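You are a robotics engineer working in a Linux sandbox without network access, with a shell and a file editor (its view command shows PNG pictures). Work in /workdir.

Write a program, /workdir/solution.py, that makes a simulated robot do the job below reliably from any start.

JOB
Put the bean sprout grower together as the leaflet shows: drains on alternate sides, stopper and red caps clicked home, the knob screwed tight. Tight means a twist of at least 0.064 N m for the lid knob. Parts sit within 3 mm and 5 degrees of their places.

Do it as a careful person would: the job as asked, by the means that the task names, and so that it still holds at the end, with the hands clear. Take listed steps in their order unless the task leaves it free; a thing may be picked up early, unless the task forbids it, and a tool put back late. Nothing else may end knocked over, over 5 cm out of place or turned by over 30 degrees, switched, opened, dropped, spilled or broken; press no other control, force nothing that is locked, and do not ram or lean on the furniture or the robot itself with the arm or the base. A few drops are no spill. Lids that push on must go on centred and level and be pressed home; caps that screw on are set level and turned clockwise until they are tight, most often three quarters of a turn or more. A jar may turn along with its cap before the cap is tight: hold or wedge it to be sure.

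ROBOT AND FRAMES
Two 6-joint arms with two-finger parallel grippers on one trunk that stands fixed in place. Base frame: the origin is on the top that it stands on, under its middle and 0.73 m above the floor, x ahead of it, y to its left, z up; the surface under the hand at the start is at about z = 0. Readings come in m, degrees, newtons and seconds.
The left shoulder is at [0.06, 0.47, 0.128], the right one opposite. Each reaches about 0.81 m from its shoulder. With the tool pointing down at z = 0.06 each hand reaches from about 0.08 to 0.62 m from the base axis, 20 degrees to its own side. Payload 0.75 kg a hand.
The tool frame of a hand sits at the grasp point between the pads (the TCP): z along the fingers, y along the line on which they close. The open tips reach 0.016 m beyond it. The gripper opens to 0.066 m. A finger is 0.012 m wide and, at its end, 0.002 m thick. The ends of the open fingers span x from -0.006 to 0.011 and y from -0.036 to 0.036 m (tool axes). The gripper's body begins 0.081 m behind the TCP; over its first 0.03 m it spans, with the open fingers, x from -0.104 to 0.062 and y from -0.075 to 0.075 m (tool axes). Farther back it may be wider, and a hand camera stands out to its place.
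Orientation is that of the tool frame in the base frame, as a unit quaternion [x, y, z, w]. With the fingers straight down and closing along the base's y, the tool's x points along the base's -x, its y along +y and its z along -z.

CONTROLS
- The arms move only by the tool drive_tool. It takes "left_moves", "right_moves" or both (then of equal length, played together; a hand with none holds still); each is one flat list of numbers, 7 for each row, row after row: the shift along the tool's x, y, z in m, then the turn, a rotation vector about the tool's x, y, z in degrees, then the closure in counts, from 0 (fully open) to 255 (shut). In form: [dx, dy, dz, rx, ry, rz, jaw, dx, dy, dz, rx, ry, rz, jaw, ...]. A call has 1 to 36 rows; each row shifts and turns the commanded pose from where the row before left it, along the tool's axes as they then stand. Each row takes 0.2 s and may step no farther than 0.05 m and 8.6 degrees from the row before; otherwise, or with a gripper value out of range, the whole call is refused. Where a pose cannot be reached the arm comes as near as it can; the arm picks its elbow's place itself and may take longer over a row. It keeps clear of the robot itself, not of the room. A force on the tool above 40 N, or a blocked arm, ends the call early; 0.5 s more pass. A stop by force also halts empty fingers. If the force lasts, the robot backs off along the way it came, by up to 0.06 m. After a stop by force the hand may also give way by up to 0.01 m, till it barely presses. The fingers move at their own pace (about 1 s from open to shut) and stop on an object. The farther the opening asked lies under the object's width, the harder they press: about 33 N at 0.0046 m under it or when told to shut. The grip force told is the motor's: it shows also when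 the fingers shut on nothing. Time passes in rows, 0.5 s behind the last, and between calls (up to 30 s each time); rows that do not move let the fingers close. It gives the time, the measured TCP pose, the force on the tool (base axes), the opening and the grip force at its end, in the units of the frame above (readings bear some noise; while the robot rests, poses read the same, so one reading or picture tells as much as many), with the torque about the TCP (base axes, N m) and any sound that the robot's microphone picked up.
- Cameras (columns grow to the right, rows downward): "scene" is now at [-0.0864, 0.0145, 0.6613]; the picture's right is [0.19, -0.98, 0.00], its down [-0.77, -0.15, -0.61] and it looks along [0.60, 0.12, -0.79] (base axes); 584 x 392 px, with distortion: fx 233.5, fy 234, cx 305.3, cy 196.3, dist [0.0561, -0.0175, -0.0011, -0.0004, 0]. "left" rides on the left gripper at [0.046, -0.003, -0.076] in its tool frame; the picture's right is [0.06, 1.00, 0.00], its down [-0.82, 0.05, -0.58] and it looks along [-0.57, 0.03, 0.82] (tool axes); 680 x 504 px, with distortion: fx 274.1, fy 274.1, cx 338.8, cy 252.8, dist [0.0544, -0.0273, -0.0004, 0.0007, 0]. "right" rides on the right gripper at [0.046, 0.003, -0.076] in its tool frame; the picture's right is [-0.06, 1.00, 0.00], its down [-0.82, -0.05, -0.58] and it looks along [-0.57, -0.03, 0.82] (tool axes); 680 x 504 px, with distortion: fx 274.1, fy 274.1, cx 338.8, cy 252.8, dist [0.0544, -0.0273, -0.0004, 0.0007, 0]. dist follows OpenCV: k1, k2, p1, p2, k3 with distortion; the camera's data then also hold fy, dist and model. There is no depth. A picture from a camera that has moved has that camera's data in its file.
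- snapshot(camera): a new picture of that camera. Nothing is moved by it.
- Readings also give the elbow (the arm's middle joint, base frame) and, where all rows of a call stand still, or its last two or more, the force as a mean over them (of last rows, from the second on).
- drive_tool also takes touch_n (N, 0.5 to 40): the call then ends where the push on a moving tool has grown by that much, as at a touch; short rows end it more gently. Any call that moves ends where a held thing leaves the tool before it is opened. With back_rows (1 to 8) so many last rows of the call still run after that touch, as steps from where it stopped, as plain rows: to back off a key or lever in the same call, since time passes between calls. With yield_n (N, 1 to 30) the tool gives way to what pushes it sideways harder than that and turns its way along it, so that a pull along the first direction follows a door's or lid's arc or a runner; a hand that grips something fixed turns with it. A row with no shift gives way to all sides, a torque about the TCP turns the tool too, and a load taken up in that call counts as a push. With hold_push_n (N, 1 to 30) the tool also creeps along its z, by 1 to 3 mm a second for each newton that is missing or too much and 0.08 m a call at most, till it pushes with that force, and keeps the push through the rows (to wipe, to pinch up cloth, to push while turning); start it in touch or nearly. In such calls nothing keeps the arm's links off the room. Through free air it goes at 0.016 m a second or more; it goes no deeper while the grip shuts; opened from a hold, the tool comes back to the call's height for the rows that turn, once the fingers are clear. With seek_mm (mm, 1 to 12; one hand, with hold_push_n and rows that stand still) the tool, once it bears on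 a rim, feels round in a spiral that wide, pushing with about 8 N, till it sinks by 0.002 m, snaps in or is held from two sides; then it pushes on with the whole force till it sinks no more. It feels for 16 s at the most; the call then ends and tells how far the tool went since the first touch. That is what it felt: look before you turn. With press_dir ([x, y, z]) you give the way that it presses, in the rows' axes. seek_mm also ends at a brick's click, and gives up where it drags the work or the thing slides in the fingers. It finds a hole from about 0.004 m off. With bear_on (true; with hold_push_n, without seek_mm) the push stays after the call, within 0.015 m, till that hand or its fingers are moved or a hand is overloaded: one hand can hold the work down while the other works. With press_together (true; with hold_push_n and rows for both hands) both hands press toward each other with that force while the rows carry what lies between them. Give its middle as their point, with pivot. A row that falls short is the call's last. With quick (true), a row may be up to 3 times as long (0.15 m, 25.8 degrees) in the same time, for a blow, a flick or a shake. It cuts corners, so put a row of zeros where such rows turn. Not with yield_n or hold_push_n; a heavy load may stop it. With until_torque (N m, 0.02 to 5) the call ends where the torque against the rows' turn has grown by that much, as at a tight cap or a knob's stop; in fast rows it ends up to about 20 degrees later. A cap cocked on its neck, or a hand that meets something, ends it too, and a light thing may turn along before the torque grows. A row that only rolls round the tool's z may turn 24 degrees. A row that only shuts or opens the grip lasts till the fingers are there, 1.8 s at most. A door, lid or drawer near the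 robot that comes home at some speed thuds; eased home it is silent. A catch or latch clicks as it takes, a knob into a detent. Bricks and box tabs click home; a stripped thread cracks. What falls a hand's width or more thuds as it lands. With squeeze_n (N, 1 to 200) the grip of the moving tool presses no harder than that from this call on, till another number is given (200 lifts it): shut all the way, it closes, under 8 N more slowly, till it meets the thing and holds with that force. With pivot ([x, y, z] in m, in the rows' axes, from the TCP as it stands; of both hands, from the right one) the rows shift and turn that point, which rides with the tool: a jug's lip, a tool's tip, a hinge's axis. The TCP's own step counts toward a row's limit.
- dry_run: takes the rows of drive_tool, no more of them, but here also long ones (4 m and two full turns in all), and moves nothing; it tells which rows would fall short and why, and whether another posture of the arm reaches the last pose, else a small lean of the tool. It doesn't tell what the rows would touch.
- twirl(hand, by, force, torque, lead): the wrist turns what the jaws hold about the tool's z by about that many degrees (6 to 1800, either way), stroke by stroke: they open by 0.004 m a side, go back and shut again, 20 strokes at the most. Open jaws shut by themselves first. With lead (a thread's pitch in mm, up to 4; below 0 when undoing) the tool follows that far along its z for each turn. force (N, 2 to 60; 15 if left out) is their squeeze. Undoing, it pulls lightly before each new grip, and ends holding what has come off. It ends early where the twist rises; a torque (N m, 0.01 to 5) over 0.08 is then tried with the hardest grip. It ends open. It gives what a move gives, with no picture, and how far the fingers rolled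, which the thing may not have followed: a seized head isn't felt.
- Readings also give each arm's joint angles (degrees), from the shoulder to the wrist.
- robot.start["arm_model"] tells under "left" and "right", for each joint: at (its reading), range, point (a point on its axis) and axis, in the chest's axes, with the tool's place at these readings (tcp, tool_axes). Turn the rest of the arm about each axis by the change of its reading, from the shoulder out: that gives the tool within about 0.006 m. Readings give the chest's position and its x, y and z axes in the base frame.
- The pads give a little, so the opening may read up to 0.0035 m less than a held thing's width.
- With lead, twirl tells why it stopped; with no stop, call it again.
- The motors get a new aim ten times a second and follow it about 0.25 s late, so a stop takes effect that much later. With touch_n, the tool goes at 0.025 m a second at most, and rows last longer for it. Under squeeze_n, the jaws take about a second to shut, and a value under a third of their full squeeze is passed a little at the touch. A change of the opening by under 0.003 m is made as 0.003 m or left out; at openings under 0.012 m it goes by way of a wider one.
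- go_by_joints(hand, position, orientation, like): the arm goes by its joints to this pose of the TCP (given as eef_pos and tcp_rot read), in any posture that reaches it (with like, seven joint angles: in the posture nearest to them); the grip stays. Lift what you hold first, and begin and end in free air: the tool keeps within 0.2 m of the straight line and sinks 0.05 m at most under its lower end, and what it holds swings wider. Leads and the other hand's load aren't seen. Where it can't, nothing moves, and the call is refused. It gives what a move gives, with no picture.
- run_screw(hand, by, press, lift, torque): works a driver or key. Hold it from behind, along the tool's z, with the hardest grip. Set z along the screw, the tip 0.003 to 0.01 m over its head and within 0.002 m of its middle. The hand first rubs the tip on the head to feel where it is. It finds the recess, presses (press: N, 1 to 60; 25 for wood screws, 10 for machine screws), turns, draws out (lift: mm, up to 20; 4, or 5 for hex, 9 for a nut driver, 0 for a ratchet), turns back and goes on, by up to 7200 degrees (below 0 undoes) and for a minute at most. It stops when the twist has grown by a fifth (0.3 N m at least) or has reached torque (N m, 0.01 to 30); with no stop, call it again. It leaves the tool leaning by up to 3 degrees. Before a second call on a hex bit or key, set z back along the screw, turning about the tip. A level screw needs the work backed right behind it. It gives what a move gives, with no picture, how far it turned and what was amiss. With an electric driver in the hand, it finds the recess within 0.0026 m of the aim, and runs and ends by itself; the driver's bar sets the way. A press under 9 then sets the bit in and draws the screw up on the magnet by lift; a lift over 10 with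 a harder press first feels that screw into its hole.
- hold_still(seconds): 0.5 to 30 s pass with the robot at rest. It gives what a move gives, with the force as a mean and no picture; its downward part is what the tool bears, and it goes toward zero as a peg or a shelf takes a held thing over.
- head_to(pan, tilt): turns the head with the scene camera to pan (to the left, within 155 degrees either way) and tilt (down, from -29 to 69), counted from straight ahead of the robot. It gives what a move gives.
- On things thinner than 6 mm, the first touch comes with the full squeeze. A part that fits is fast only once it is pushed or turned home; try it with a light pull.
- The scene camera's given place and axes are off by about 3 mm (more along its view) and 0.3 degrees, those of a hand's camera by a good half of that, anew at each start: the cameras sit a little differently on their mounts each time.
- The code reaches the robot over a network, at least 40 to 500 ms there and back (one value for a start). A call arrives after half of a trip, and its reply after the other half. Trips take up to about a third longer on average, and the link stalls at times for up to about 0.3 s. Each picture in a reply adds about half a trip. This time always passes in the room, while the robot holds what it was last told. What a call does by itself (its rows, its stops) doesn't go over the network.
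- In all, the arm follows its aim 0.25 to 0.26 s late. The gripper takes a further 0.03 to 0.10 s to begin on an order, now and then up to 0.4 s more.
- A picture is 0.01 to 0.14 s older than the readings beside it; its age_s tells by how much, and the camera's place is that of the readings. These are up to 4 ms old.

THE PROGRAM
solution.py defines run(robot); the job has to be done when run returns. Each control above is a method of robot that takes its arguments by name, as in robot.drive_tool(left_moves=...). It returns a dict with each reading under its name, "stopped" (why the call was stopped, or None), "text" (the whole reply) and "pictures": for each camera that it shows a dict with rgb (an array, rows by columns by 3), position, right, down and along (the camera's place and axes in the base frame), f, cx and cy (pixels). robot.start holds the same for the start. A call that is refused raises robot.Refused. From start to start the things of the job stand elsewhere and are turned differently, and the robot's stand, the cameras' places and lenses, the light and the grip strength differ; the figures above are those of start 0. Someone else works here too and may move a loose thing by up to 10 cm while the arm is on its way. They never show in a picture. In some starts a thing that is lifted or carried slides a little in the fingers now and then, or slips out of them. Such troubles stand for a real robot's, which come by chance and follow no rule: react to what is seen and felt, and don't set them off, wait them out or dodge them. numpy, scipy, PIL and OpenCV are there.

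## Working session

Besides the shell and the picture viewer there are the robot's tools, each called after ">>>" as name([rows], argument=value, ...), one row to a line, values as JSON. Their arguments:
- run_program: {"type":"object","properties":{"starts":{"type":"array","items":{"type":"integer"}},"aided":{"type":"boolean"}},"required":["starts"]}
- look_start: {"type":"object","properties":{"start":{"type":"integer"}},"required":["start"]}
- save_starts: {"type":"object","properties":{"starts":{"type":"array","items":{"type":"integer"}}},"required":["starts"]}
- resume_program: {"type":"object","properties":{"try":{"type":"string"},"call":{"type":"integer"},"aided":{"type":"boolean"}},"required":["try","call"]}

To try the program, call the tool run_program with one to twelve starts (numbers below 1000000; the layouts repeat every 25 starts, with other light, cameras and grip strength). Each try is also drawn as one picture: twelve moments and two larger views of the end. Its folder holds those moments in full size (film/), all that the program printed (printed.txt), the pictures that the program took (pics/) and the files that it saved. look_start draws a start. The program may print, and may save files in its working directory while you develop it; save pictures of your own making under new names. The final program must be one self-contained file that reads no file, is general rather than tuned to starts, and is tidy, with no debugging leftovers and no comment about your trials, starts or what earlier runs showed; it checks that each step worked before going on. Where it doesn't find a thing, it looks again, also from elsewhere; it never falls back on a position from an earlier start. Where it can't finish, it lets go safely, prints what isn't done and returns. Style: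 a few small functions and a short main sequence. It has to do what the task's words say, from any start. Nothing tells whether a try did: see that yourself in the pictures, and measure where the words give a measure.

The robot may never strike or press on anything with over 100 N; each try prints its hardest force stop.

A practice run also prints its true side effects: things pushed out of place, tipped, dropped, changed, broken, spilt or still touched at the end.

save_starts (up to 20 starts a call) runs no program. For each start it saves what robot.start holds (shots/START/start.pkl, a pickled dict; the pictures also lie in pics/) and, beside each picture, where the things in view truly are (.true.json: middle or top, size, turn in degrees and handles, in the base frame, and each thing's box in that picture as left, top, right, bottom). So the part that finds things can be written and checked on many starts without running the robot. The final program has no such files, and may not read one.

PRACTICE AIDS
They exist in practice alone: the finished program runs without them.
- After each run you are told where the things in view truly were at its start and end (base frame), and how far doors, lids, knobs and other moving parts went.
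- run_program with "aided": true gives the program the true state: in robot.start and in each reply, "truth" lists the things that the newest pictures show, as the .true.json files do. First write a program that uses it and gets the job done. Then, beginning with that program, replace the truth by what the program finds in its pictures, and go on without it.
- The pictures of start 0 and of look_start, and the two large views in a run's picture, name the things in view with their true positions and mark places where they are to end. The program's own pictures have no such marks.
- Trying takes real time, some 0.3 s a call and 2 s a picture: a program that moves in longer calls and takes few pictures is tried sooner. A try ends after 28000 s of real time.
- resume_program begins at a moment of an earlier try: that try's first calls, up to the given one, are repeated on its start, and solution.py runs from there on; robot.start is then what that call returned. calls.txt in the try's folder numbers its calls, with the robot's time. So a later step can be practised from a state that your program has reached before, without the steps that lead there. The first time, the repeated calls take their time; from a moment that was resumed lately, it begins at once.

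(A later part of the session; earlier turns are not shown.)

>>> run_program(starts=[4], aided=true)

```text
start 4: the program ran to its end; ended at 24 s after 23 calls; force stops 0; side effects: none; picture: runs/004_start4/film.png
truly, at the start (base frame, m): drip basin middle [0.257, 0.0, 0.028], turned -108.0 degrees; sprouting tray middle [0.187, 0.179, 0.022], turned -90.0 degrees; seed mesh middle [0.27, -0.165, 0.012], turned -94.0 degrees; sprouting tray middle [0.255, 0.33, 0.022], turned -85.0 degrees; seed mesh middle [0.312, -0.321, 0.012], turned -109.0 degrees; sprouting tray middle [0.428, 0.169, 0.022], turned -87.0 degrees; seed mesh middle [0.42, -0.16, 0.012], turned -84.0 degrees; watering tray middle [0.42, 0.341, 0.022], turned -88.0 degrees; grower lid middle [0.494, -0.341, 0.018], turned -59.0 degrees; basin stopper middle [0.461, 0.04, 0.017], turned -87.0 degrees; siphon cap middle [0.33, 0.142, 0.012], turned -114.0 degrees; siphon cap middle [0.376, 0.021, 0.012], turned -68.0 degrees; siphon cap middle [0.388, -0.041, 0.012], turned -85.0 degrees; siphon cap middle [0.464, -0.059, 0.012], turned -75.0 degrees; lid knob middle [0.465, -0.011, 0.013], turned -101.0 degrees; sprout grower leaflet middle [0.657, 0.026, 0.133], turned -88.0 degrees
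truly, at the end (base frame, m): drip basin middle [0.257, 0.0, 0.028], turned -108.0 degrees; sprouting tray middle [0.187, 0.179, 0.022], turned -90.0 degrees; seed mesh middle [0.27, -0.165, 0.012], turned -94.0 degrees; sprouting tray middle [0.255, 0.33, 0.022], turned -85.0 degrees; seed mesh middle [0.312, -0.321, 0.012], turned -109.0 degrees; sprouting tray middle [0.428, 0.169, 0.022], turned -87.0 degrees; seed mesh middle [0.42, -0.16, 0.012], turned -84.0 degrees; watering tray middle [0.42, 0.341, 0.022], turned -88.0 degrees; grower lid middle [0.494, -0.341, 0.018], turned -59.0 degrees; basin stopper middle [0.461, 0.04, 0.017], turned -87.0 degrees; siphon cap middle [0.33, 0.142, 0.012], turned -114.0 degrees; siphon cap middle [0.376, 0.021, 0.012], turned -68.0 degrees; siphon cap middle [0.388, -0.041, 0.012], turned -85.0 degrees; siphon cap middle [0.464, -0.059, 0.012], turned -75.0 degrees; lid knob middle [0.465, -0.011, 0.013], turned -101.0 degrees; mung bean tin middle [0.342, 0.51, 0.067], turned -90.0 degrees
t: [4.1, 58.0]
taken
time_s: 16.4
left_eef_pos: [0.4794, 0.3283, 0.1193]
left_tcp_rot: [-0.004, 0.947, -0.001, 0.321]
left_contact_force: [7.7, -4.0, -0.9]
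left_ft_torque: [0.06, 0.14, 0.14]
left_grip_width: 0.0659
left_finger_force: 0.1
left_joint angles: [25.5, 1.8, 0.0, 117.8, -32.1, 29.6, 49.7]
left_elbow: [0.1218, 0.4402, 0.4261]
right_eef_pos: [0.2993, -0.3504, 0.2498]
right_tcp_rot: [0.0, 1.0, -0.002, -0.003]
right_contact_force: [2.7, 1.6, 0.7]
right_ft_torque: [-0.01, -0.11, -0.04]
right_grip_width: 0.0659
right_finger_force: 0.1
right_joint angles: [26.6, -17.0, 0.0, 103.7, -0.1, 93.7, 26.5]
right_elbow: [0.033, -0.4839, 0.4319]
left joints allow a turn about the tool's z of: [220.0, -120.0]
chest position: [-0.0, 0.0001, 0.1281]
chest axes: [[1.0, 0.0, 0.0], [0.0, 1.0, 0.0], [0.0, 0.0, 1.0]]
head pan, tilt: [4.1, 58.0]
taken
time_s: 18.2
left_eef_pos: [0.4746, 0.2096, 0.1245]
left_tcp_rot: [0.001, 0.945, -0.005, 0.326]
left_contact_force: [-5.3, 4.1, -0.8]
left_ft_torque: [-0.2, -0.04, -0.09]
left_grip_width: 0.0659
left_finger_force: 0.2
left_joint angles: [41.6, 11.5, 0.0, 103.8, -38.2, 40.6, 65.7]
left_elbow: [0.1489, 0.3909, 0.41]
right_eef_pos: [0.2993, -0.3505, 0.2497]
right_tcp_rot: [0.0, 1.0, -0.002, -0.003]
right_contact_force: [2.3, 1.6, 0.6]
right_ft_torque: [0.02, -0.12, -0.05]
right_grip_width: 0.0659
right_finger_force: 0.0
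right_joint angles: [26.6, -17.0, 0.0, 103.7, 0.0, 93.7, 26.5]
right_elbow: [0.032, -0.4839, 0.4321]
left joints allow a turn about the tool's z of: [240.0, -110.0]
chest position: [-0.0, 0.0001, 0.1281]
chest axes: [[1.0, 0.0, 0.0], [0.0, 1.0, 0.0], [0.0, 0.0, 1.0]]
head pan, tilt: [4.1, 58.0]
taken
time_s: 20.0
left_eef_pos: [0.4753, 0.0987, 0.1229]
left_tcp_rot: [0.004, 0.944, -0.001, 0.329]
left_contact_force: [-6.3, 8.1, -1.3]
left_ft_torque: [-0.07, -0.11, -0.13]
left_grip_width: 0.0659
left_finger_force: 0.1
left_joint angles: [51.8, 26.1, 0.0, 81.7, -37.6, 52.5, 69.5]
left_elbow: [0.1751, 0.3242, 0.3711]
right_eef_pos: [0.2993, -0.3506, 0.2498]
right_tcp_rot: [0.0, 1.0, -0.002, -0.003]
right_contact_force: [3.2, 3.0, -0.2]
right_ft_torque: [0.0, -0.12, -0.04]
right_grip_width: 0.0659
right_finger_force: 0.1
right_joint angles: [26.6, -17.0, 0.0, 103.7, 0.0, 93.7, 26.5]
right_elbow: [0.032, -0.4839, 0.4321]
left joints allow a turn about the tool's z of: [240.0, -100.0]
chest position: [-0.0, 0.0001, 0.1281]
chest axes: [[1.0, 0.0, 0.0], [0.0, 1.0, 0.0], [0.0, 0.0, 1.0]]
head pan, tilt: [4.1, 58.0]
taken
```

```bash
cd /workdir/runs/004_start4 && ls . pics film && cat calls.txt | cut -c1-300 && grep -v -E '^(right_|chest|head|left_(elbow|ft|finger|grip))' printed.txt | head -120
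```

```text
.:
calls.txt
film
film.png
pics
printed.txt
solution.py

film:
00_0s.png
01_6s.png
02_6s.png
03_11s.png
04_11s.png
05_17s.png
06_17s.png
07_24s.png
08_24s.png
09_24s.png
10_24s.png
11_24s.png

pics:
000_left.json
000_left.png
000_right.json
000_right.png
000_scene.json
000_scene.png
003_left.json
003_left.png
006_left.json
006_left.png
008_left.json
008_left.png
010_left.json
010_left.png
012_left.json
012_left.png
015_left.json
015_left.png
017_left.json
017_left.png
019_left.json
019_left.png
022_left.json
022_left.png
024_left.json
024_left.png
027_scene.json
027_scene.png
1 2.1 s drive_tool
2 4.1 s drive_tool
3 4.3 s snapshot
4 6.2 s drive_tool
5 6.5 s snapshot
6 7.9 s drive_tool
7 8.2 s snapshot
8 9.3 s drive_tool
9 9.5 s snapshot
10 11.2 s drive_tool
11 11.4 s snapshot
12 12.9 s drive_tool
13 13.2 s snapshot
14 14.7 s drive_tool
15 15.0 s snapshot
16 16.4 s drive_tool
17 16.7 s snapshot
18 18.2 s drive_tool
19 18.5 s snapshot
20 20.0 s drive_tool
21 20.2 s snapshot
22 23.9 s drive_tool
23 24.2 s snapshot
['Refused', 'start']
time_s: 2.1
left_eef_pos: [0.3128, 0.1635, 0.2836]
left_tcp_rot: [0.002, 1.0, 0.004, -0.005]
left_contact_force: [-2.8, 2.9, -3.5]
left_joint angles: [50.4, 9.4, 0.0, 67.3, 0.2, 104.0, 50.1]
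right joints allow a turn about the tool's z of: [140.0, -200.0]
dict_keys(['stopped', 'text', 'time_s', 'left_eef_pos', 'left_tcp_rot', 'left_contact_force', 'left_ft_torque', 'left_grip_width', 'left_finger_force', 'left_joint angles', 'left_elbow', 'right_eef_pos', 'right_tcp_rot', 'right_contact_force', 'right_ft_torque', 'right_grip_width', 'right_finger_force', 'right_joint angles', 'right_elbow', "right joints allow a turn about the tool's z of", 'chest position', 'chest axes', 'head pan, tilt', 'truth', 'pictures']) dict_keys([])
time_s: 4.1
left_eef_pos: [0.4933, 0.0537, 0.2561]
left_tcp_rot: [-0.002, 0.959, 0.001, 0.282]
left_contact_force: [-2.7, 2.9, -0.7]
left_joint angles: [52.0, 48.1, 0.0, 14.0, -25.4, 95.7, 44.5]
left hand out of reach, approached as far as the arm can: row 6 (row 6: the arm is stretched; short by 0.007 m and 1.0 degrees)
left joints allow a turn about the tool's z of: [220.0, -130.0]
taken
time_s: 6.2
left_eef_pos: [0.5973, 0.1744, 0.2401]
left_tcp_rot: [-0.001, 0.934, 0.005, 0.357]
left_contact_force: [13.7, -10.0, 3.5]
left_joint angles: [36.3, 30.5, 0.0, 53.2, -26.7, 63.5, 41.3]
left joints allow a turn about the tool's z of: [210.0, -130.0]
taken
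time_s: 7.9
left_eef_pos: [0.5921, 0.1004, 0.2501]
left_tcp_rot: [0.003, 0.931, -0.001, 0.364]
left_contact_force: [-7.5, 6.4, -3.3]
left_joint angles: [42.9, 48.9, 0.0, 18.3, -27.7, 79.9, 39.2]
left hand out of reach, approached as far as the arm can: row 2 (row 2: the arm is stretched; short by 0.007 m and 0.0 degrees)
left joints allow a turn about the tool's z of: [210.0, -130.0]
taken
time_s: 9.3
left_eef_pos: [0.5923, 0.0994, 0.2521]
left_tcp_rot: [0.001, 0.93, -0.002, 0.366]
left_contact_force: [-2.7, 2.8, 0.3]
left_joint angles: [43.0, 50.0, 0.0, 15.8, -27.8, 80.9, 38.9]
left hand out of reach, approached as far as the arm can: row 1 (row 1: the arm is stretched; short by 0.035 m and 0.0 degrees)
left joints allow a turn about the tool's z of: [210.0, -130.0]
taken
time_s: 11.2
left_eef_pos: [0.5362, 0.0966, 0.1746]
left_tcp_rot: [0.003, 0.934, 0.006, 0.359]
left_contact_force: [10.3, -11.7, 0.8]
left_joint angles: [47.6, 32.0, 0.0, 63.4, -35.6, 59.2, 58.8]
left joints allow a turn about the tool's z of: [230.0, -110.0]
taken
time_s: 12.9
left_eef_pos: [0.5386, 0.2084, 0.1781]
left_tcp_rot: [0.0, 0.933, 0.004, 0.361]
left_contact_force: [8.6, -7.3, -0.5]
left_joint angles: [37.4, 16.5, 0.0, 87.6, -35.2, 46.1, 55.5]
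left joints allow a turn about the tool's z of: [230.0, -120.0]
taken
time_s: 14.7
left_eef_pos: [0.537, 0.3297, 0.179]
left_tcp_rot: [0.0, 0.933, 0.001, 0.36]
left_contact_force: [8.7, -4.3, -0.4]
left_joint angles: [22.3, 5.1, 0.0, 103.3, -26.9, 34.6, 39.5]
left joints allow a turn about the tool's z of: [210.0, -130.0]
taken
time_s: 16.4
left_eef_pos: [0.4794, 0.3283, 0.1193]
left_tcp_rot: [-0.004, 0.947, -0.001, 0.321]
left_contact_force: [7.7, -4.0, -0.9]
left_joint angles: [25.5, 1.8, 0.0, 117.8, -32.1, 29.6, 49.7]
left joints allow a turn about the tool's z of: [220.0, -120.0]
taken
time_s: 18.2
left_eef_pos: [0.4746, 0.2096, 0.1245]
left_tcp_rot: [0.001, 0.945, -0.005, 0.326]
left_contact_force: [-5.3, 4.1, -0.8]
left_joint angles: [41.6, 11.5, 0.0, 103.8, -38.2, 40.6, 65.7]
left joints allow a turn about the tool's z of: [240.0, -110.0]
taken
time_s: 20.0
left_eef_pos: [0.4753, 0.0987, 0.1229]
left_tcp_rot: [0.004, 0.944, -0.001, 0.329]
left_contact_force: [-6.3, 8.1, -1.3]
left_joint angles: [51.8, 26.1, 0.0, 81.7, -37.6, 52.5, 69.5]
left joints allow a turn about the tool's z of: [240.0, -100.0]
taken
```

View /workdir/runs/004_start4/film.png

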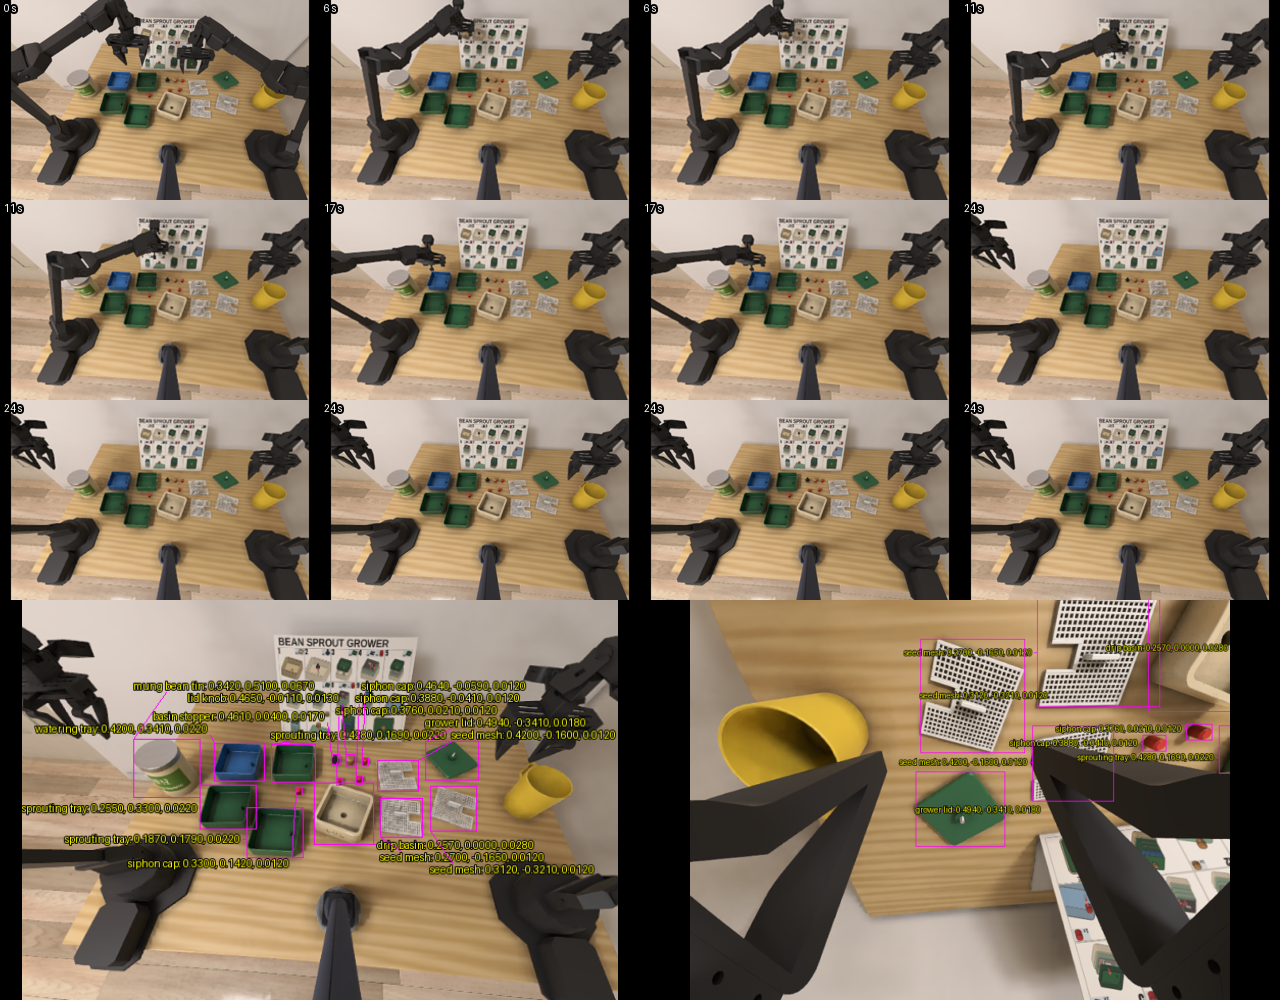

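```bash
cd /workdir/runs/004_start4/pics && python3 -c "
import cv2,numpy as np
fs=['003','006','008','012','015','024']
ims=[cv2.rotate(cv2.imread(f+'_left.png'),cv2.ROTATE_180) for f in fs]
cv2.imwrite('/workdir/pics/a.png',np.vstack([np.hstack(ims[:3]),np.hstack(ims[3:])]))
"
```

```text
(no output)
```

View /workdir/pics/a.png

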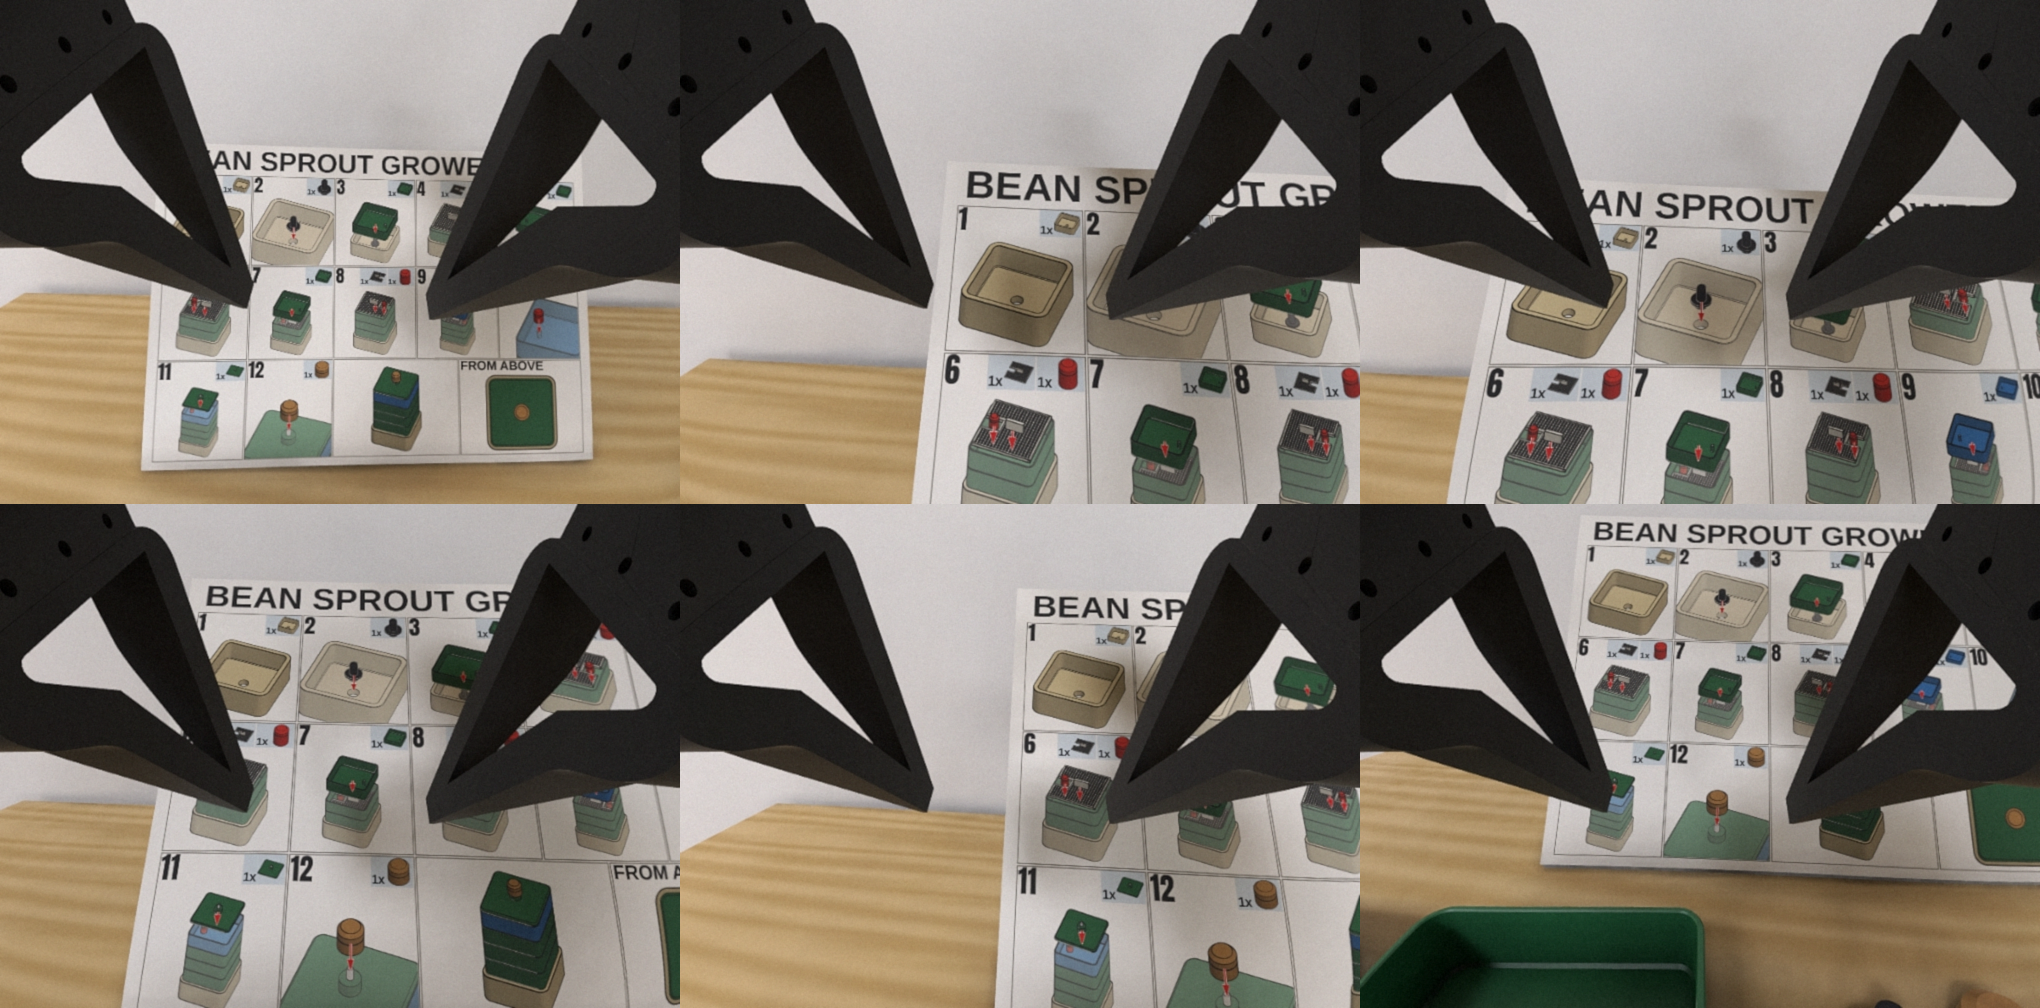

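```bash
cd /workdir && cat > dev/base.py <<'EOF'
import numpy as np, cv2, pickle, time
from scipy.spatial.transform import Rotation as Rot

DOWN = np.diag([-1.0, 1.0, -1.0])
def rz(d): return Rot.from_euler('z', d, degrees=True).as_matrix()
def ry(d): return Rot.from_euler('y', d, degrees=True).as_matrix()
def rx(d): return Rot.from_euler('x', d, degrees=True).as_matrix()
LOG=[]
def keep(tag,r):
    r=dict(r); r['tag']=tag
    r['pictures']={c:dict(p) for c,p in r['pictures'].items()}
    for p in r['pictures'].values(): p['png']=cv2.imencode('.png',p.pop('rgb')[:,:,::-1])[1]
    LOG.append(r)
def dump(): pickle.dump(LOG,open('log.pkl','wb'))
def brief(r,s):
    extra=[l for l in r['text'].split('\n') if not l.startswith(('left_','right_','chest','head','time_s')) and 'joints allow' not in l]
    print(r['time_s'],s,r[s+'_eef_pos'],r[s+'_tcp_rot'],'F',r[s+'_contact_force'],'T',r[s+'_ft_torque'],'w',r[s+'_grip_width'],r[s+'_finger_force'],r[s+'_joint angles'],r['stopped'],extra)
class Arm:
    def __init__(s, robot, side):
        s.robot, s.side = robot, side
        s.sh=np.array([0.06,0.47 if side=='left' else -0.47,0.128])
        s.read(robot.start)
        s.cp, s.cR, s.jaw = s.p.copy(), s.R.copy(), 0
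    def read(s, r):
        s.r = r
        s.p = np.array(r[s.side+'_eef_pos']); s.R = Rot.from_quat(r[s.side+'_tcp_rot']).as_matrix()
    def reach(s,p,R): return np.linalg.norm(p-0.2*R[:,2]-s.sh)
    def rows(s, p, R, jaw, step=0.04, turn=8.0):
        d = p - s.cp; rv = Rot.from_matrix(s.cR.T @ R).as_rotvec(degrees=True)
        n = int(max(1, np.ceil(np.linalg.norm(d)/step), np.ceil(np.linalg.norm(rv)/turn)))
        out = []; Rc = s.cR
        for i in range(n):
            out.append(list(Rc.T @ d / n) + list(rv/n) + [jaw]); Rc = Rc @ Rot.from_rotvec(rv/n, degrees=True).as_matrix()
        return out
    def go(s, p, R=None, jaw=None, step=0.04, **kw):
        p = np.array(p, float); R = s.cR if R is None else R; jaw = s.jaw if jaw is None else jaw
        if s.reach(p,R)>0.597: print('SKIP unreachable',p,s.reach(p,R)); return None
        rows = s.rows(p, R, jaw, step)
        r = s.robot.drive_tool(**{s.side+'_moves': [float(x) for row in rows for x in row]}, **kw)
        s.cp, s.cR, s.jaw = p, R, jaw
        s.read(r); brief(r,s.side); r['cmd']=(p,R); keep('go '+s.side,r)
        if r['stopped'] or 'out of reach' in r['text']: s.cp,s.cR=s.p.copy(),s.R.copy()
        return r
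    def snap(s,tag=''):
        r=s.robot.snapshot(camera=s.side); r['cmd']=(s.cp,s.cR); keep('snap '+s.side+' '+tag,r); return r
    def view(s,target,dist,yaw=0,pitch=0,tag=''):
        "put the target at the upper middle of the picture"
        R=rz(yaw)@ry(pitch)@DOWN
        cam=np.array(target)-dist*R@np.array([-0.26,0,0.966])
        if s.go(cam-R@np.array([0.046,0,-0.076]),R) is not None: s.snap(tag)
EOF
cat dev/base.py > solution.py; cat >> solution.py <<'EOF'
def run(robot):
    L, R = Arm(robot,'left'), Arm(robot,'right')
    keep('start',robot.start)
    T=robot.start['truth']; T=T['things'] if isinstance(T,dict) else T
    print(T)
    R.go([0.3,-0.35,0.25]); 
    def views(A,c,d,lst,tag):
        for y,p in lst: A.view(c,d,y,p,tag)
    views(L,[0.255,0.33,0.02],0.17,[(0,0),(-90,0),(-90,-25),(0,-30),(80,0)],'tray')
    views(L,[0.42,0.341,0.02],0.17,[(0,0),(-90,-10),(0,-35)],'blue')
    L.go([0.3,0.2,0.15],DOWN)
    views(L,[0.257,0.0,0.02],0.18,[(0,0),(-70,0),(-20,-30)],'basin')
    L.go([0.35,0.1,0.15],rz(-40)@ry(-20)@DOWN)
    views(L,[0.461,0.04,0.015],0.14,[(-45,-25),(-45,-50)],'stopper')
    L.go([0.35,0.1,0.15],rz(-40)@ry(-20)@DOWN)
    for p,a in [([0.55,0.1,0.19],-55),([0.55,0.05,0.16],-55)]:
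        if L.go(p, rz(-20)@ry(a)@DOWN): L.snap('leaf')
    L.go([0.4,0.2,0.2]); L.go([0.3,0.35,0.25],DOWN)
    views(R,[0.312,-0.321,0.0],0.15,[(0,0),(90,0),(90,-35),(0,-35),(-80,0)],'mesh')
    views(R,[0.494,-0.341,0.01],0.16,[(0,0),(0,-40),(30,-55)],'lid')
    R.go([0.35,-0.1,0.15],rz(40)@ry(-20)@DOWN)
    views(R,[0.465,-0.03,0.015],0.13,[(45,-25),(45,-55)],'knob')
    views(R,[0.388,-0.041,0.015],0.12,[(45,0)],'cap')
    R.go([0.35,-0.1,0.15],rz(40)@ry(-20)@DOWN)
    for p,a in [([0.56,-0.05,0.17],-55),([0.61,-0.07,0.24],-60),([0.58,-0.09,0.19],-55)]:
        if R.go(p, rz(20)@ry(a)@DOWN): R.snap('leaf')
    R.go([0.4,-0.2,0.2]); R.go([0.3,-0.35,0.25],DOWN)
    r=robot.head_to(pan=0,tilt=55); print(r['text'], r['pictures'].keys())
    keep('scene',robot.snapshot(camera='scene'))
    dump()
EOF
```

```text
(no output)
```

>>> run_program(starts=[4], aided=true)

```text
start 4: the program ran to its end; ended at 99 s after 70 calls; force stops 0; side effects: none; picture: runs/005_start4/film.png
truly, at the start (base frame, m): drip basin middle [0.257, 0.0, 0.028], turned -108.0 degrees; sprouting tray middle [0.187, 0.179, 0.022], turned -90.0 degrees; seed mesh middle [0.27, -0.165, 0.012], turned -94.0 degrees; sprouting tray middle [0.255, 0.33, 0.022], turned -85.0 degrees; seed mesh middle [0.312, -0.321, 0.012], turned -109.0 degrees; sprouting tray middle [0.428, 0.169, 0.022], turned -87.0 degrees; seed mesh middle [0.42, -0.16, 0.012], turned -84.0 degrees; watering tray middle [0.42, 0.341, 0.022], turned -88.0 degrees; grower lid middle [0.494, -0.341, 0.018], turned -59.0 degrees; basin stopper middle [0.461, 0.04, 0.017], turned -87.0 degrees; siphon cap middle [0.33, 0.142, 0.012], turned -114.0 degrees; siphon cap middle [0.376, 0.021,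 0.012], turned -68.0 degrees; siphon cap middle [0.388, -0.041, 0.012], turned -85.0 degrees; siphon cap middle [0.464, -0.059, 0.012], turned -75.0 degrees; lid knob middle [0.465, -0.011, 0.013], turned -101.0 degrees; sprout grower leaflet middle [0.657, 0.026, 0.133], turned -88.0 degrees
truly, at the end (base frame, m): drip basin middle [0.257, 0.0, 0.028], turned -108.0 degrees; sprouting tray middle [0.187, 0.179, 0.022], turned -90.0 degrees; seed mesh middle [0.27, -0.165, 0.012], turned -94.0 degrees; sprouting tray middle [0.255, 0.33, 0.022], turned -85.0 degrees; seed mesh middle [0.312, -0.321, 0.012], turned -109.0 degrees; sprouting tray middle [0.419, 0.179, 0.022], turned -84.0 degrees; seed mesh middle [0.42, -0.16, 0.012], turned -84.0 degrees; watering tray middle [0.42, 0.341, 0.022], turned -88.0 degrees; grower lid middle [0.494, -0.341, 0.018], turned -59.0 degrees; basin stopper middle [0.461, 0.04, 0.017], turned -87.0 degrees; siphon cap middle [0.33, 0.142, 0.012], turned -114.0 degrees; siphon cap middle [0.376, 0.021, 0.012], turned -68.0 degrees; siphon cap middle [0.388, -0.041, 0.012], turned -85.0 degrees; siphon cap middle [0.514, -0.035, 0.012], turned -79.0 degrees; lid knob middle [0.465, -0.011, 0.013], turned -101.0 degrees; mung bean tin middle [0.342, 0.51, 0.067], turned -90.0 degrees
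 0.0, 95.4, -6.9, 55.9, 16.9] None []
80.3 right [0.4528, -0.0416, 0.0655] [-0.378, 0.901, 0.074, 0.2] F [-5.4, -6.1, 1.2] T [-0.22, 0.13, -0.01] w 0.0659 0.1 [48.2, 33.4, 0.0, 75.7, -2.8, 46.4, 4.1] None []
82.4 right [0.4439, -0.0536, 0.046] [-0.355, 0.845, 0.147, 0.372] F [6.2, 7.1, -4.6] T [-0.14, 0.1, -0.15] w 0.0659 0.0 [48.4, 26.4, 0.0, 102.5, -37.7, 5.0, 39.1] None ["right hand out of reach, approached as far as the arm can: row 4 (row 4: the arm can't take that pose from this posture; short by 0.006 m and 7.0 degrees)"]
84.9 right [0.3982, -0.0309, 0.0655] [-0.385, 0.923, 0.005, 0.012] F [-6.9, -9.6, -0.4] T [0.02, -0.13, 0.0] w 0.0659 0.1 [52.5, 44.1, 0.0, 53.0, -0.2, 81.5, 7.1] None []
86.9 right [0.3476, -0.1001, 0.1525] [-0.339, 0.924, 0.063, 0.165] F [5.9, 6.7, 0.5] T [-0.11, 0.16, 0.0] w 0.0659 0.2 [54.1, 9.8, 0.0, 94.4, -5.4, 56.0, 15.9] None []
88.8 right [0.5543, -0.0497, 0.1794] [-0.153, 0.873, 0.088, 0.455] F [-6.8, -6.8, 0.4] T [-0.08, 0.16, -0.12] w 0.0659 0.1 [46.7, 30.6, 0.0, 71.5, -41.5, 32.6, 53.0] None []
90.6 right [0.6064, -0.0726, 0.2506] [-0.148, 0.849, 0.095, 0.498] F [-7.6, -8.0, -3.6] T [0.1, -0.15, 0.12] w 0.0659 0.0 [41.2, 31.9, 0.0, 58.7, -32.7, 34.6, 39.0] None []
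92.2 right [0.5794, -0.0901, 0.1877] [-0.152, 0.875, 0.082, 0.451] F [10.7, 8.5, -0.1] T [-0.09, 0.17, -0.13] w 0.0659 0.0 [41.5, 28.4, 0.0, 73.1, -35.4, 30.7, 44.6] None []
94.6 right [0.3991, -0.2004, 0.2026] [-0.152, 0.87, 0.088, 0.46] F [5.1, 4.2, -0.3] T [0.18, 0.04, 0.2] w 0.0659 0.0 [48.8, -10.3, 0.0, 123.6, -59.7, 26.8, 74.4] None []
96.9 right [0.2983, -0.3535, 0.2498] [-0.001, 1.0, 0.011, 0.01] F [-3.5, -2.1, -3.4] T [-0.01, -0.17, 0.0] w 0.0659 0.0 [25.6, -18.7, 0.0, 105.3, 0.7, 91.8, 25.4] None []
time_s: 98.2
left_eef_pos: [0.3052, 0.3446, 0.2609]
left_tcp_rot: [0.0, 1.0, 0.01, -0.01]
left_contact_force: [-1.1, 0.1, -0.1]
left_ft_torque: [0.02, -0.03, 0.03]
left_grip_width: 0.0659
left_finger_force: 0.1
left_joint angles: [27.4, -14.5, 0.0, 99.3, -0.5, 96.9, 27.3]
left_elbow: [0.0451, 0.478, 0.4331]
right_eef_pos: [0.2979, -0.3534, 0.2501]
right_tcp_rot: [-0.001, 1.0, 0.011, 0.01]
right_contact_force: [-4.9, -1.8, -3.0]
right_ft_torque: [0.01, -0.25, -0.04]
right_grip_width: 0.0659
right_finger_force: 0.0
right_joint angles: [25.6, -18.7, 0.0, 105.2, 0.7, 92.0, 25.4]
right_elbow: [0.0241, -0.487, 0.431]
chest position: [-0.0, 0.0001, 0.1281]
chest axes: [[1.0, 0.0, 0.0], [0.0, 1.0, 0.0], [0.0, 0.0, 1.0]]
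head pan, tilt: [0.1, 55.0] dict_keys([])
```

```bash
ls /workdir/runs/ /workdir/runs/*/ | head -40
```

```text
/workdir/runs/:
002_start1
004_start4
005_start4

/workdir/runs/002_start1/:
pics

/workdir/runs/004_start4/:
calls.txt
film
film.png
pics
printed.txt
solution.py

/workdir/runs/005_start4/:
calls.txt
film
film.png
log.pkl
pics
printed.txt
solution.py
```

```bash
cd /workdir && cat > dev/lg.py <<'EOF'
import pickle,cv2,numpy as np,glob,json,sys
def load(run):
    run=glob.glob(f'/workdir/runs/{run}*')[0]
    L=pickle.load(open(run+'/log.pkl','rb'))
    for r in L:
        for p in r['pictures'].values():
            if 'png' in p: p['rgb']=cv2.imdecode(p['png'],1)[:,:,::-1].copy()
    return L
def montage(ims,cols,name='/workdir/pics/a.png',scale=1):
    h=max(i.shape[0] for i in ims); w=max(i.shape[1] for i in ims)
    ims=[cv2.copyMakeBorder(i,0,h-i.shape[0],0,w-i.shape[1],0) for i in ims]
    while len(ims)%cols: ims.append(np.zeros_like(ims[0]))
    m=np.vstack([np.hstack(ims[i:i+cols]) for i in range(0,len(ims),cols)])
    if scale!=1: m=cv2.resize(m,None,fx=scale,fy=scale,interpolation=cv2.INTER_CUBIC if scale>1 else cv2.INTER_AREA)
    cv2.imwrite(name,m)
def gam(im,g=0.6): return (255*(im/255.)**g).astype(np.uint8)
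EOF
cut -c1-250 runs/005_start4/printed.txt | head -32; cd dev; python3 -c "
from lg import *
L=load('005')
S=[(i,r) for i,r in enumerate(L) if r['tag'].startswith('snap')]
print([(i,r['tag']) for i,r in S])
def im(i):
    p=list(L[i]['pictures'].values())[0]; a=cv2.rotate(p['rgb'][:,:,::-1],cv2.ROTATE_180).copy(); a=gam(a,0.75)[170:]; cv2.putText(a,str(i),(5,25),0,0.8,(0,0,255),2); return a
montage([im(i) for i,r in S[:12]],3)
montage([im(i) for i,r in S[12:] if 'leaf' not in r['tag']],3,'/workdir/pics/b.png')
montage([cv2.rotate(list(r['pictures'].values())[0]['rgb'][:,:,::-1],cv2.ROTATE_180) for i,r in S if 'leaf' in r['tag']],3,'/workdir/pics/c.png')
"
```

```text
[{'name': 'drip basin', 'centre': [0.257, 0.0, 0.028], 'size': [0.136, 0.136, 0.055], 'yaw': -108.0, 'tilt': 0, 'foot_top_z': [0.0, 0.055]}, {'name': 'sprouting tray', 'centre': [0.187, 0.179, 0.022], 'size': [0.124, 0.124, 0.044], 'yaw': -90.0, 'til
2.1 right [0.3015, -0.3493, 0.2502] [0.0, 1.0, -0.002, 0.0] F [3.9, 2.6, 2.6] T [0.04, -0.24, -0.03] w 0.0659 0.1 [26.7, -16.7, 0.0, 103.4, -0.1, 93.5, 26.6] None []
4.4 left [0.2581, 0.3286, 0.1099] [0.002, 1.0, -0.001, -0.002] F [4.8, -5.4, 1.6] T [0.24, 0.16, -0.02] w 0.0659 0.1 [35.4, -16.9, 0.0, 131.0, 0.2, 65.9, 35.1] None []
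8.0 left [0.2556, 0.3279, 0.1084] [0.704, 0.71, -0.001, 0.001] F [0.8, -0.2, -0.2] T [0.02, 0.01, -0.06] w 0.0659 0.1 [35.8, -17.1, 0.0, 131.6, 0.2, 65.5, -53.8] None []
9.9 left [0.2564, 0.3651, 0.1005] [0.693, 0.688, -0.151, 0.155] F [5.1, -1.6, 0.1] T [0.11, -0.21, 0.06] w 0.0659 0.1 [6.0, -23.7, 0.0, 142.6, 28.6, 61.2, -98.4] None []
13.5 left [0.2117, 0.3321, 0.0955] [0.0, 0.966, -0.005, 0.26] F [-0.3, 4.3, -3.3] T [-0.21, 0.05, -0.07] w 0.0659 0.1 [69.2, -34.2, 0.0, 152.3, -34.5, 55.1, 87.7] None []
16.9 left [0.2536, 0.3321, 0.1068] [-0.638, 0.77, -0.004, -0.001] F [-4.2, 2.4, -2.6] T [-0.1, -0.23, -0.03] w 0.0659 0.1 [35.3, -18.1, 0.0, 132.8, 0.3, 64.8, 114.4] None []
20.2 left [0.4192, 0.3403, 0.107] [0.003, 1.0, -0.005, -0.003] F [-7.3, 2.6, -1.7] T [-0.01, -0.21, -0.02] w 0.0659 0.1 [19.5, 8.5, 0.0, 102.9, 0.7, 68.7, 19.0] None []
23.8 left [0.4207, 0.3526, 0.1031] [0.705, 0.703, -0.066, 0.062] F [3.5, -0.7, -1.4] T [0.1, -0.13, -0.02] w 0.0659 0.1 [12.7, 7.0, 0.0, 106.4, 11.2, 65.1, -82.1] None []
27.4 left [0.372, 0.339, 0.0924] [-0.003, 0.955, -0.005, 0.297] F [4.9, -3.0, -0.6] T [-0.24, -0.11, -0.03] w 0.0659 0.1 [33.1, -12.2, 0.0, 138.3, -38.4, 29.2, 63.3] None []
29.6 left [0.2998, 0.2032, 0.149] [0.003, 1.0, 0.0, 0.004] F [-5.3, 4.9, -3.0] T [-0.1, -0.19, -0.03] w 0.0659 0.1 [48.2, 1.6, 0.0, 103.4, -0.2, 74.8, 47.8] None []
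31.6 left [0.2541, 0.0019, 0.1171] [0.004, 1.0, 0.002, 0.002] F [-3.4, 9.7, -2.1] T [-0.23, 0.03, -0.02] w 0.0659 0.0 [67.6, 31.9, 0.0, 64.7, -0.2, 83.5, 67.1] None []
34.6 left [0.2544, 0.0009, 0.1172] [0.573, 0.82, 0.001, 0.001] F [-1.4, 2.8, 0.8] T [-0.01, 0.06, 0.0] w 0.0659 0.0 [67.6, 32.1, 0.0, 64.3, -0.2, 83.6, -2.4] None []
37.3 left [0.2093, 0.0174, 0.0967] [0.17, 0.952, -0.039, 0.253] F [0.4, -10.1, -1.3] T [0.04, 0.04, 0.04] w 0.0659 0.1 [82.4, 18.4, 0.0, 96.0, -32.1, 56.0, 78.1] None []
39.5 left [0.3502, 0.1021, 0.1442] [0.338, 0.926, -0.054, 0.159] F [-1.8, 3.4, -4.0] T [-0.13, -0.17, -0.02] w 0.0659 0.0 [53.8, 10.9, 0.0, 94.3, -5.9, 56.4, 16.1] None []
41.1 left [0.4459, 0.0542, 0.0726] [0.374, 0.903, -0.079, 0.195] F [-6.1, 5.7, 0.9] T [0.23, 0.1, 0.0] w 0.0659 0.1 [47.6, 30.4, 0.0, 79.5, -1.7, 45.8, 3.5] None []
43.2 left [0.4369, 0.0663, 0.0561] [0.352, 0.846, -0.152, 0.372] F [5.5, -7.5, -2.0] T [0.18, 0.07, 0.06] w 0.0659 0.0 [47.7, 23.1, 0.0, 105.9, -29.1, 4.2, 30.6] None []
45.2 left [0.3523, 0.0963, 0.1407] [0.344, 0.927, -0.05, 0.138] F [1.5, -1.2, -4.4] T [-0.12, -0.02, -0.03] w 0.0659 0.1 [53.6, 13.4, 0.0, 91.0, -4.4, 59.3, 14.5] None []
47.2 left [0.551, 0.0955, 0.1835] [0.159, 0.883, -0.073, 0.435] F [-6.1, 6.6, -0.4] T [0.03, 0.16, 0.09] w 0.0659 0.0 [43.2, 24.3, 0.0, 79.4, -36.5, 31.8, 46.3] None []
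48.8 left [0.5508, 0.0463, 0.1529] [0.161, 0.881, -0.073, 0.439] F [-6.1, 8.3, 0.0] T [-0.26, 0.01, -0.15] w 0.0659 0.0 [47.3, 32.8, 0.0, 71.6, -41.7, 33.4, 53.2] None []
51.1 left [0.4086, 0.193, 0.2003] [0.158, 0.88, -0.072, 0.441] F [5.2, -5.7, -0.3] T [-0.11, -0.1, -0.21] w 0.0659 0.0 [48.5, -7.4, 0.0, 119.5, -52.8, 29.1, 66.5] None []
53.5 left [0.305, 0.345, 0.2594] [0.001, 1.0, 0.011, -0.01] F [-5.4, 2.3, -4.9] T [0.03, -0.16, 0.03] w 0.0659 0.1 [27.5, -14.7, 0.0, 99.8, -0.7, 96.5, 27.3] None []
55.2 right [0.3212, -0.3222, 0.0739] [-0.001, 1.0, 0.004, 0.003] F [0.5, 0.0, 2.8] T [-0.16, 0.1, 0.06] w 0.0659 0.1 [29.4, -3.1, 0.0, 124.7, 0.3, 58.0, 29.1] None []
58.8 right [0.3128, -0.3133, 0.0691] [0.707, -0.707, -0.004, -0.004] F [1.2, 0.1, 0.3] T [0.04, -0.17, 0.02] w 0.0659 0.1 [31.5, -3.0, 0.0, 125.6, 0.5, 57.1, -58.8] None []
61.0 right [0.3136, -0.3535, 0.063] [0.677, -0.671, -0.21, -0.219] F [-0.8, -0.1, 2.1] T [-0.19, -0.1, -0.06] w 0.0659 0.1 [0.2, -5.0, 0.0, 138.3, 44.6, 55.3, -119.4] None []
64.7 right [0.2773, -0.3227, 0.0614] [-0.002, 0.953, 0.006, 0.301] F [-1.6, -4.1, -0.5] T [0.13, 0.04, 0.06] w 0.0659 0.0 [54.7, -18.8, 0.0, 152.3, -52.1, 35.8, 94.9] None []
68.1 right [0.3119, -0.3283, 0.0699] [0.637, 0.771, 0.004, -0.001] F [-4.2, -2.8, -0.9] T [0.04, -0.2, 0.06] w 0.0659 0.0 [29.2, -4.6, 0.0, 127.3, 0.4, 56.9, 108.1] None []
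71.4 right [0.497, -0.3385, 0.0882] [0.001, 1.0, 0.005, -0.004] F [-6.9, -2.6, -0.4] T [0.11, -0.13, -0.03] w 0.0659 0.1 [16.4, 22.9, 0.0, 85.1, 0.8, 72.2, 16.3] None []
73.7 right [0.4471, -0.3407, 0.0693] [0.005, 0.942, 0.001, 0.335] F [7.7, 3.1, -2.0] T [-0.11, 0.06, -0.15] w 0.0659 0.0 [26.3, 1.9, 0.0, 130.3, -55.0, 20.0, 74.9] None []
75.6 right [0.4452, -0.35, 0.0652] [-0.081, 0.92, 0.05, 0.381] F [6.1, 3.3, -2.5] T [-0.09, -0.14, -0.18] w 0.0659 0.1 [19.9, 0.2, 0.0, 137.4, -115.1, 5.8, 122.9] None ["right hand out of reach, approached as far as the arm can: row 3 (row 3: the arm
78.8 right [0.3454, -0.103, 0.1491] [-0.342, 0.923, 0.052, 0.168] F [-3.6, -5.2, -0.8] T [0.11, -0.13, 0.01] w 0.0659 0.0 [54.6, 9.6, 0.0, 95.4, -6.9, 55.9, 16.9] None []
80.3 right [0.4528, -0.0416, 0.0655] [-0.378, 0.901, 0.074, 0.2] F [-5.4, -6.1, 1.2] T [-0.22, 0.13, -0.01] w 0.0659 0.1 [48.2, 33.4, 0.0, 75.7, -2.8, 46.4, 4.1] None []
[(3, 'snap left tray'), (5, 'snap left tray'), (7, 'snap left tray'), (9, 'snap left tray'), (11, 'snap left tray'), (13, 'snap left blue'), (15, 'snap left blue'), (17, 'snap left blue'), (20, 'snap left basin'), (22, 'snap left basin'), (24, 'snap left basin'), (27, 'snap left stopper'), (29, 'snap left stopper'), (32, 'snap left leaf'), (34, 'snap left leaf'), (38, 'snap right mesh'), (40, 'snap right mesh'), (42, 'snap right mesh'), (44, 'snap right mesh'), (46, 'snap right mesh'), (48, 'snap right lid'), (50, 'snap right lid'), (52, 'snap right lid'), (55, 'snap right knob'), (57, 'snap right knob'), (59, 'snap right cap'), (62, 'snap right leaf'), (64, 'snap right leaf'), (66, 'snap right leaf')]
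```

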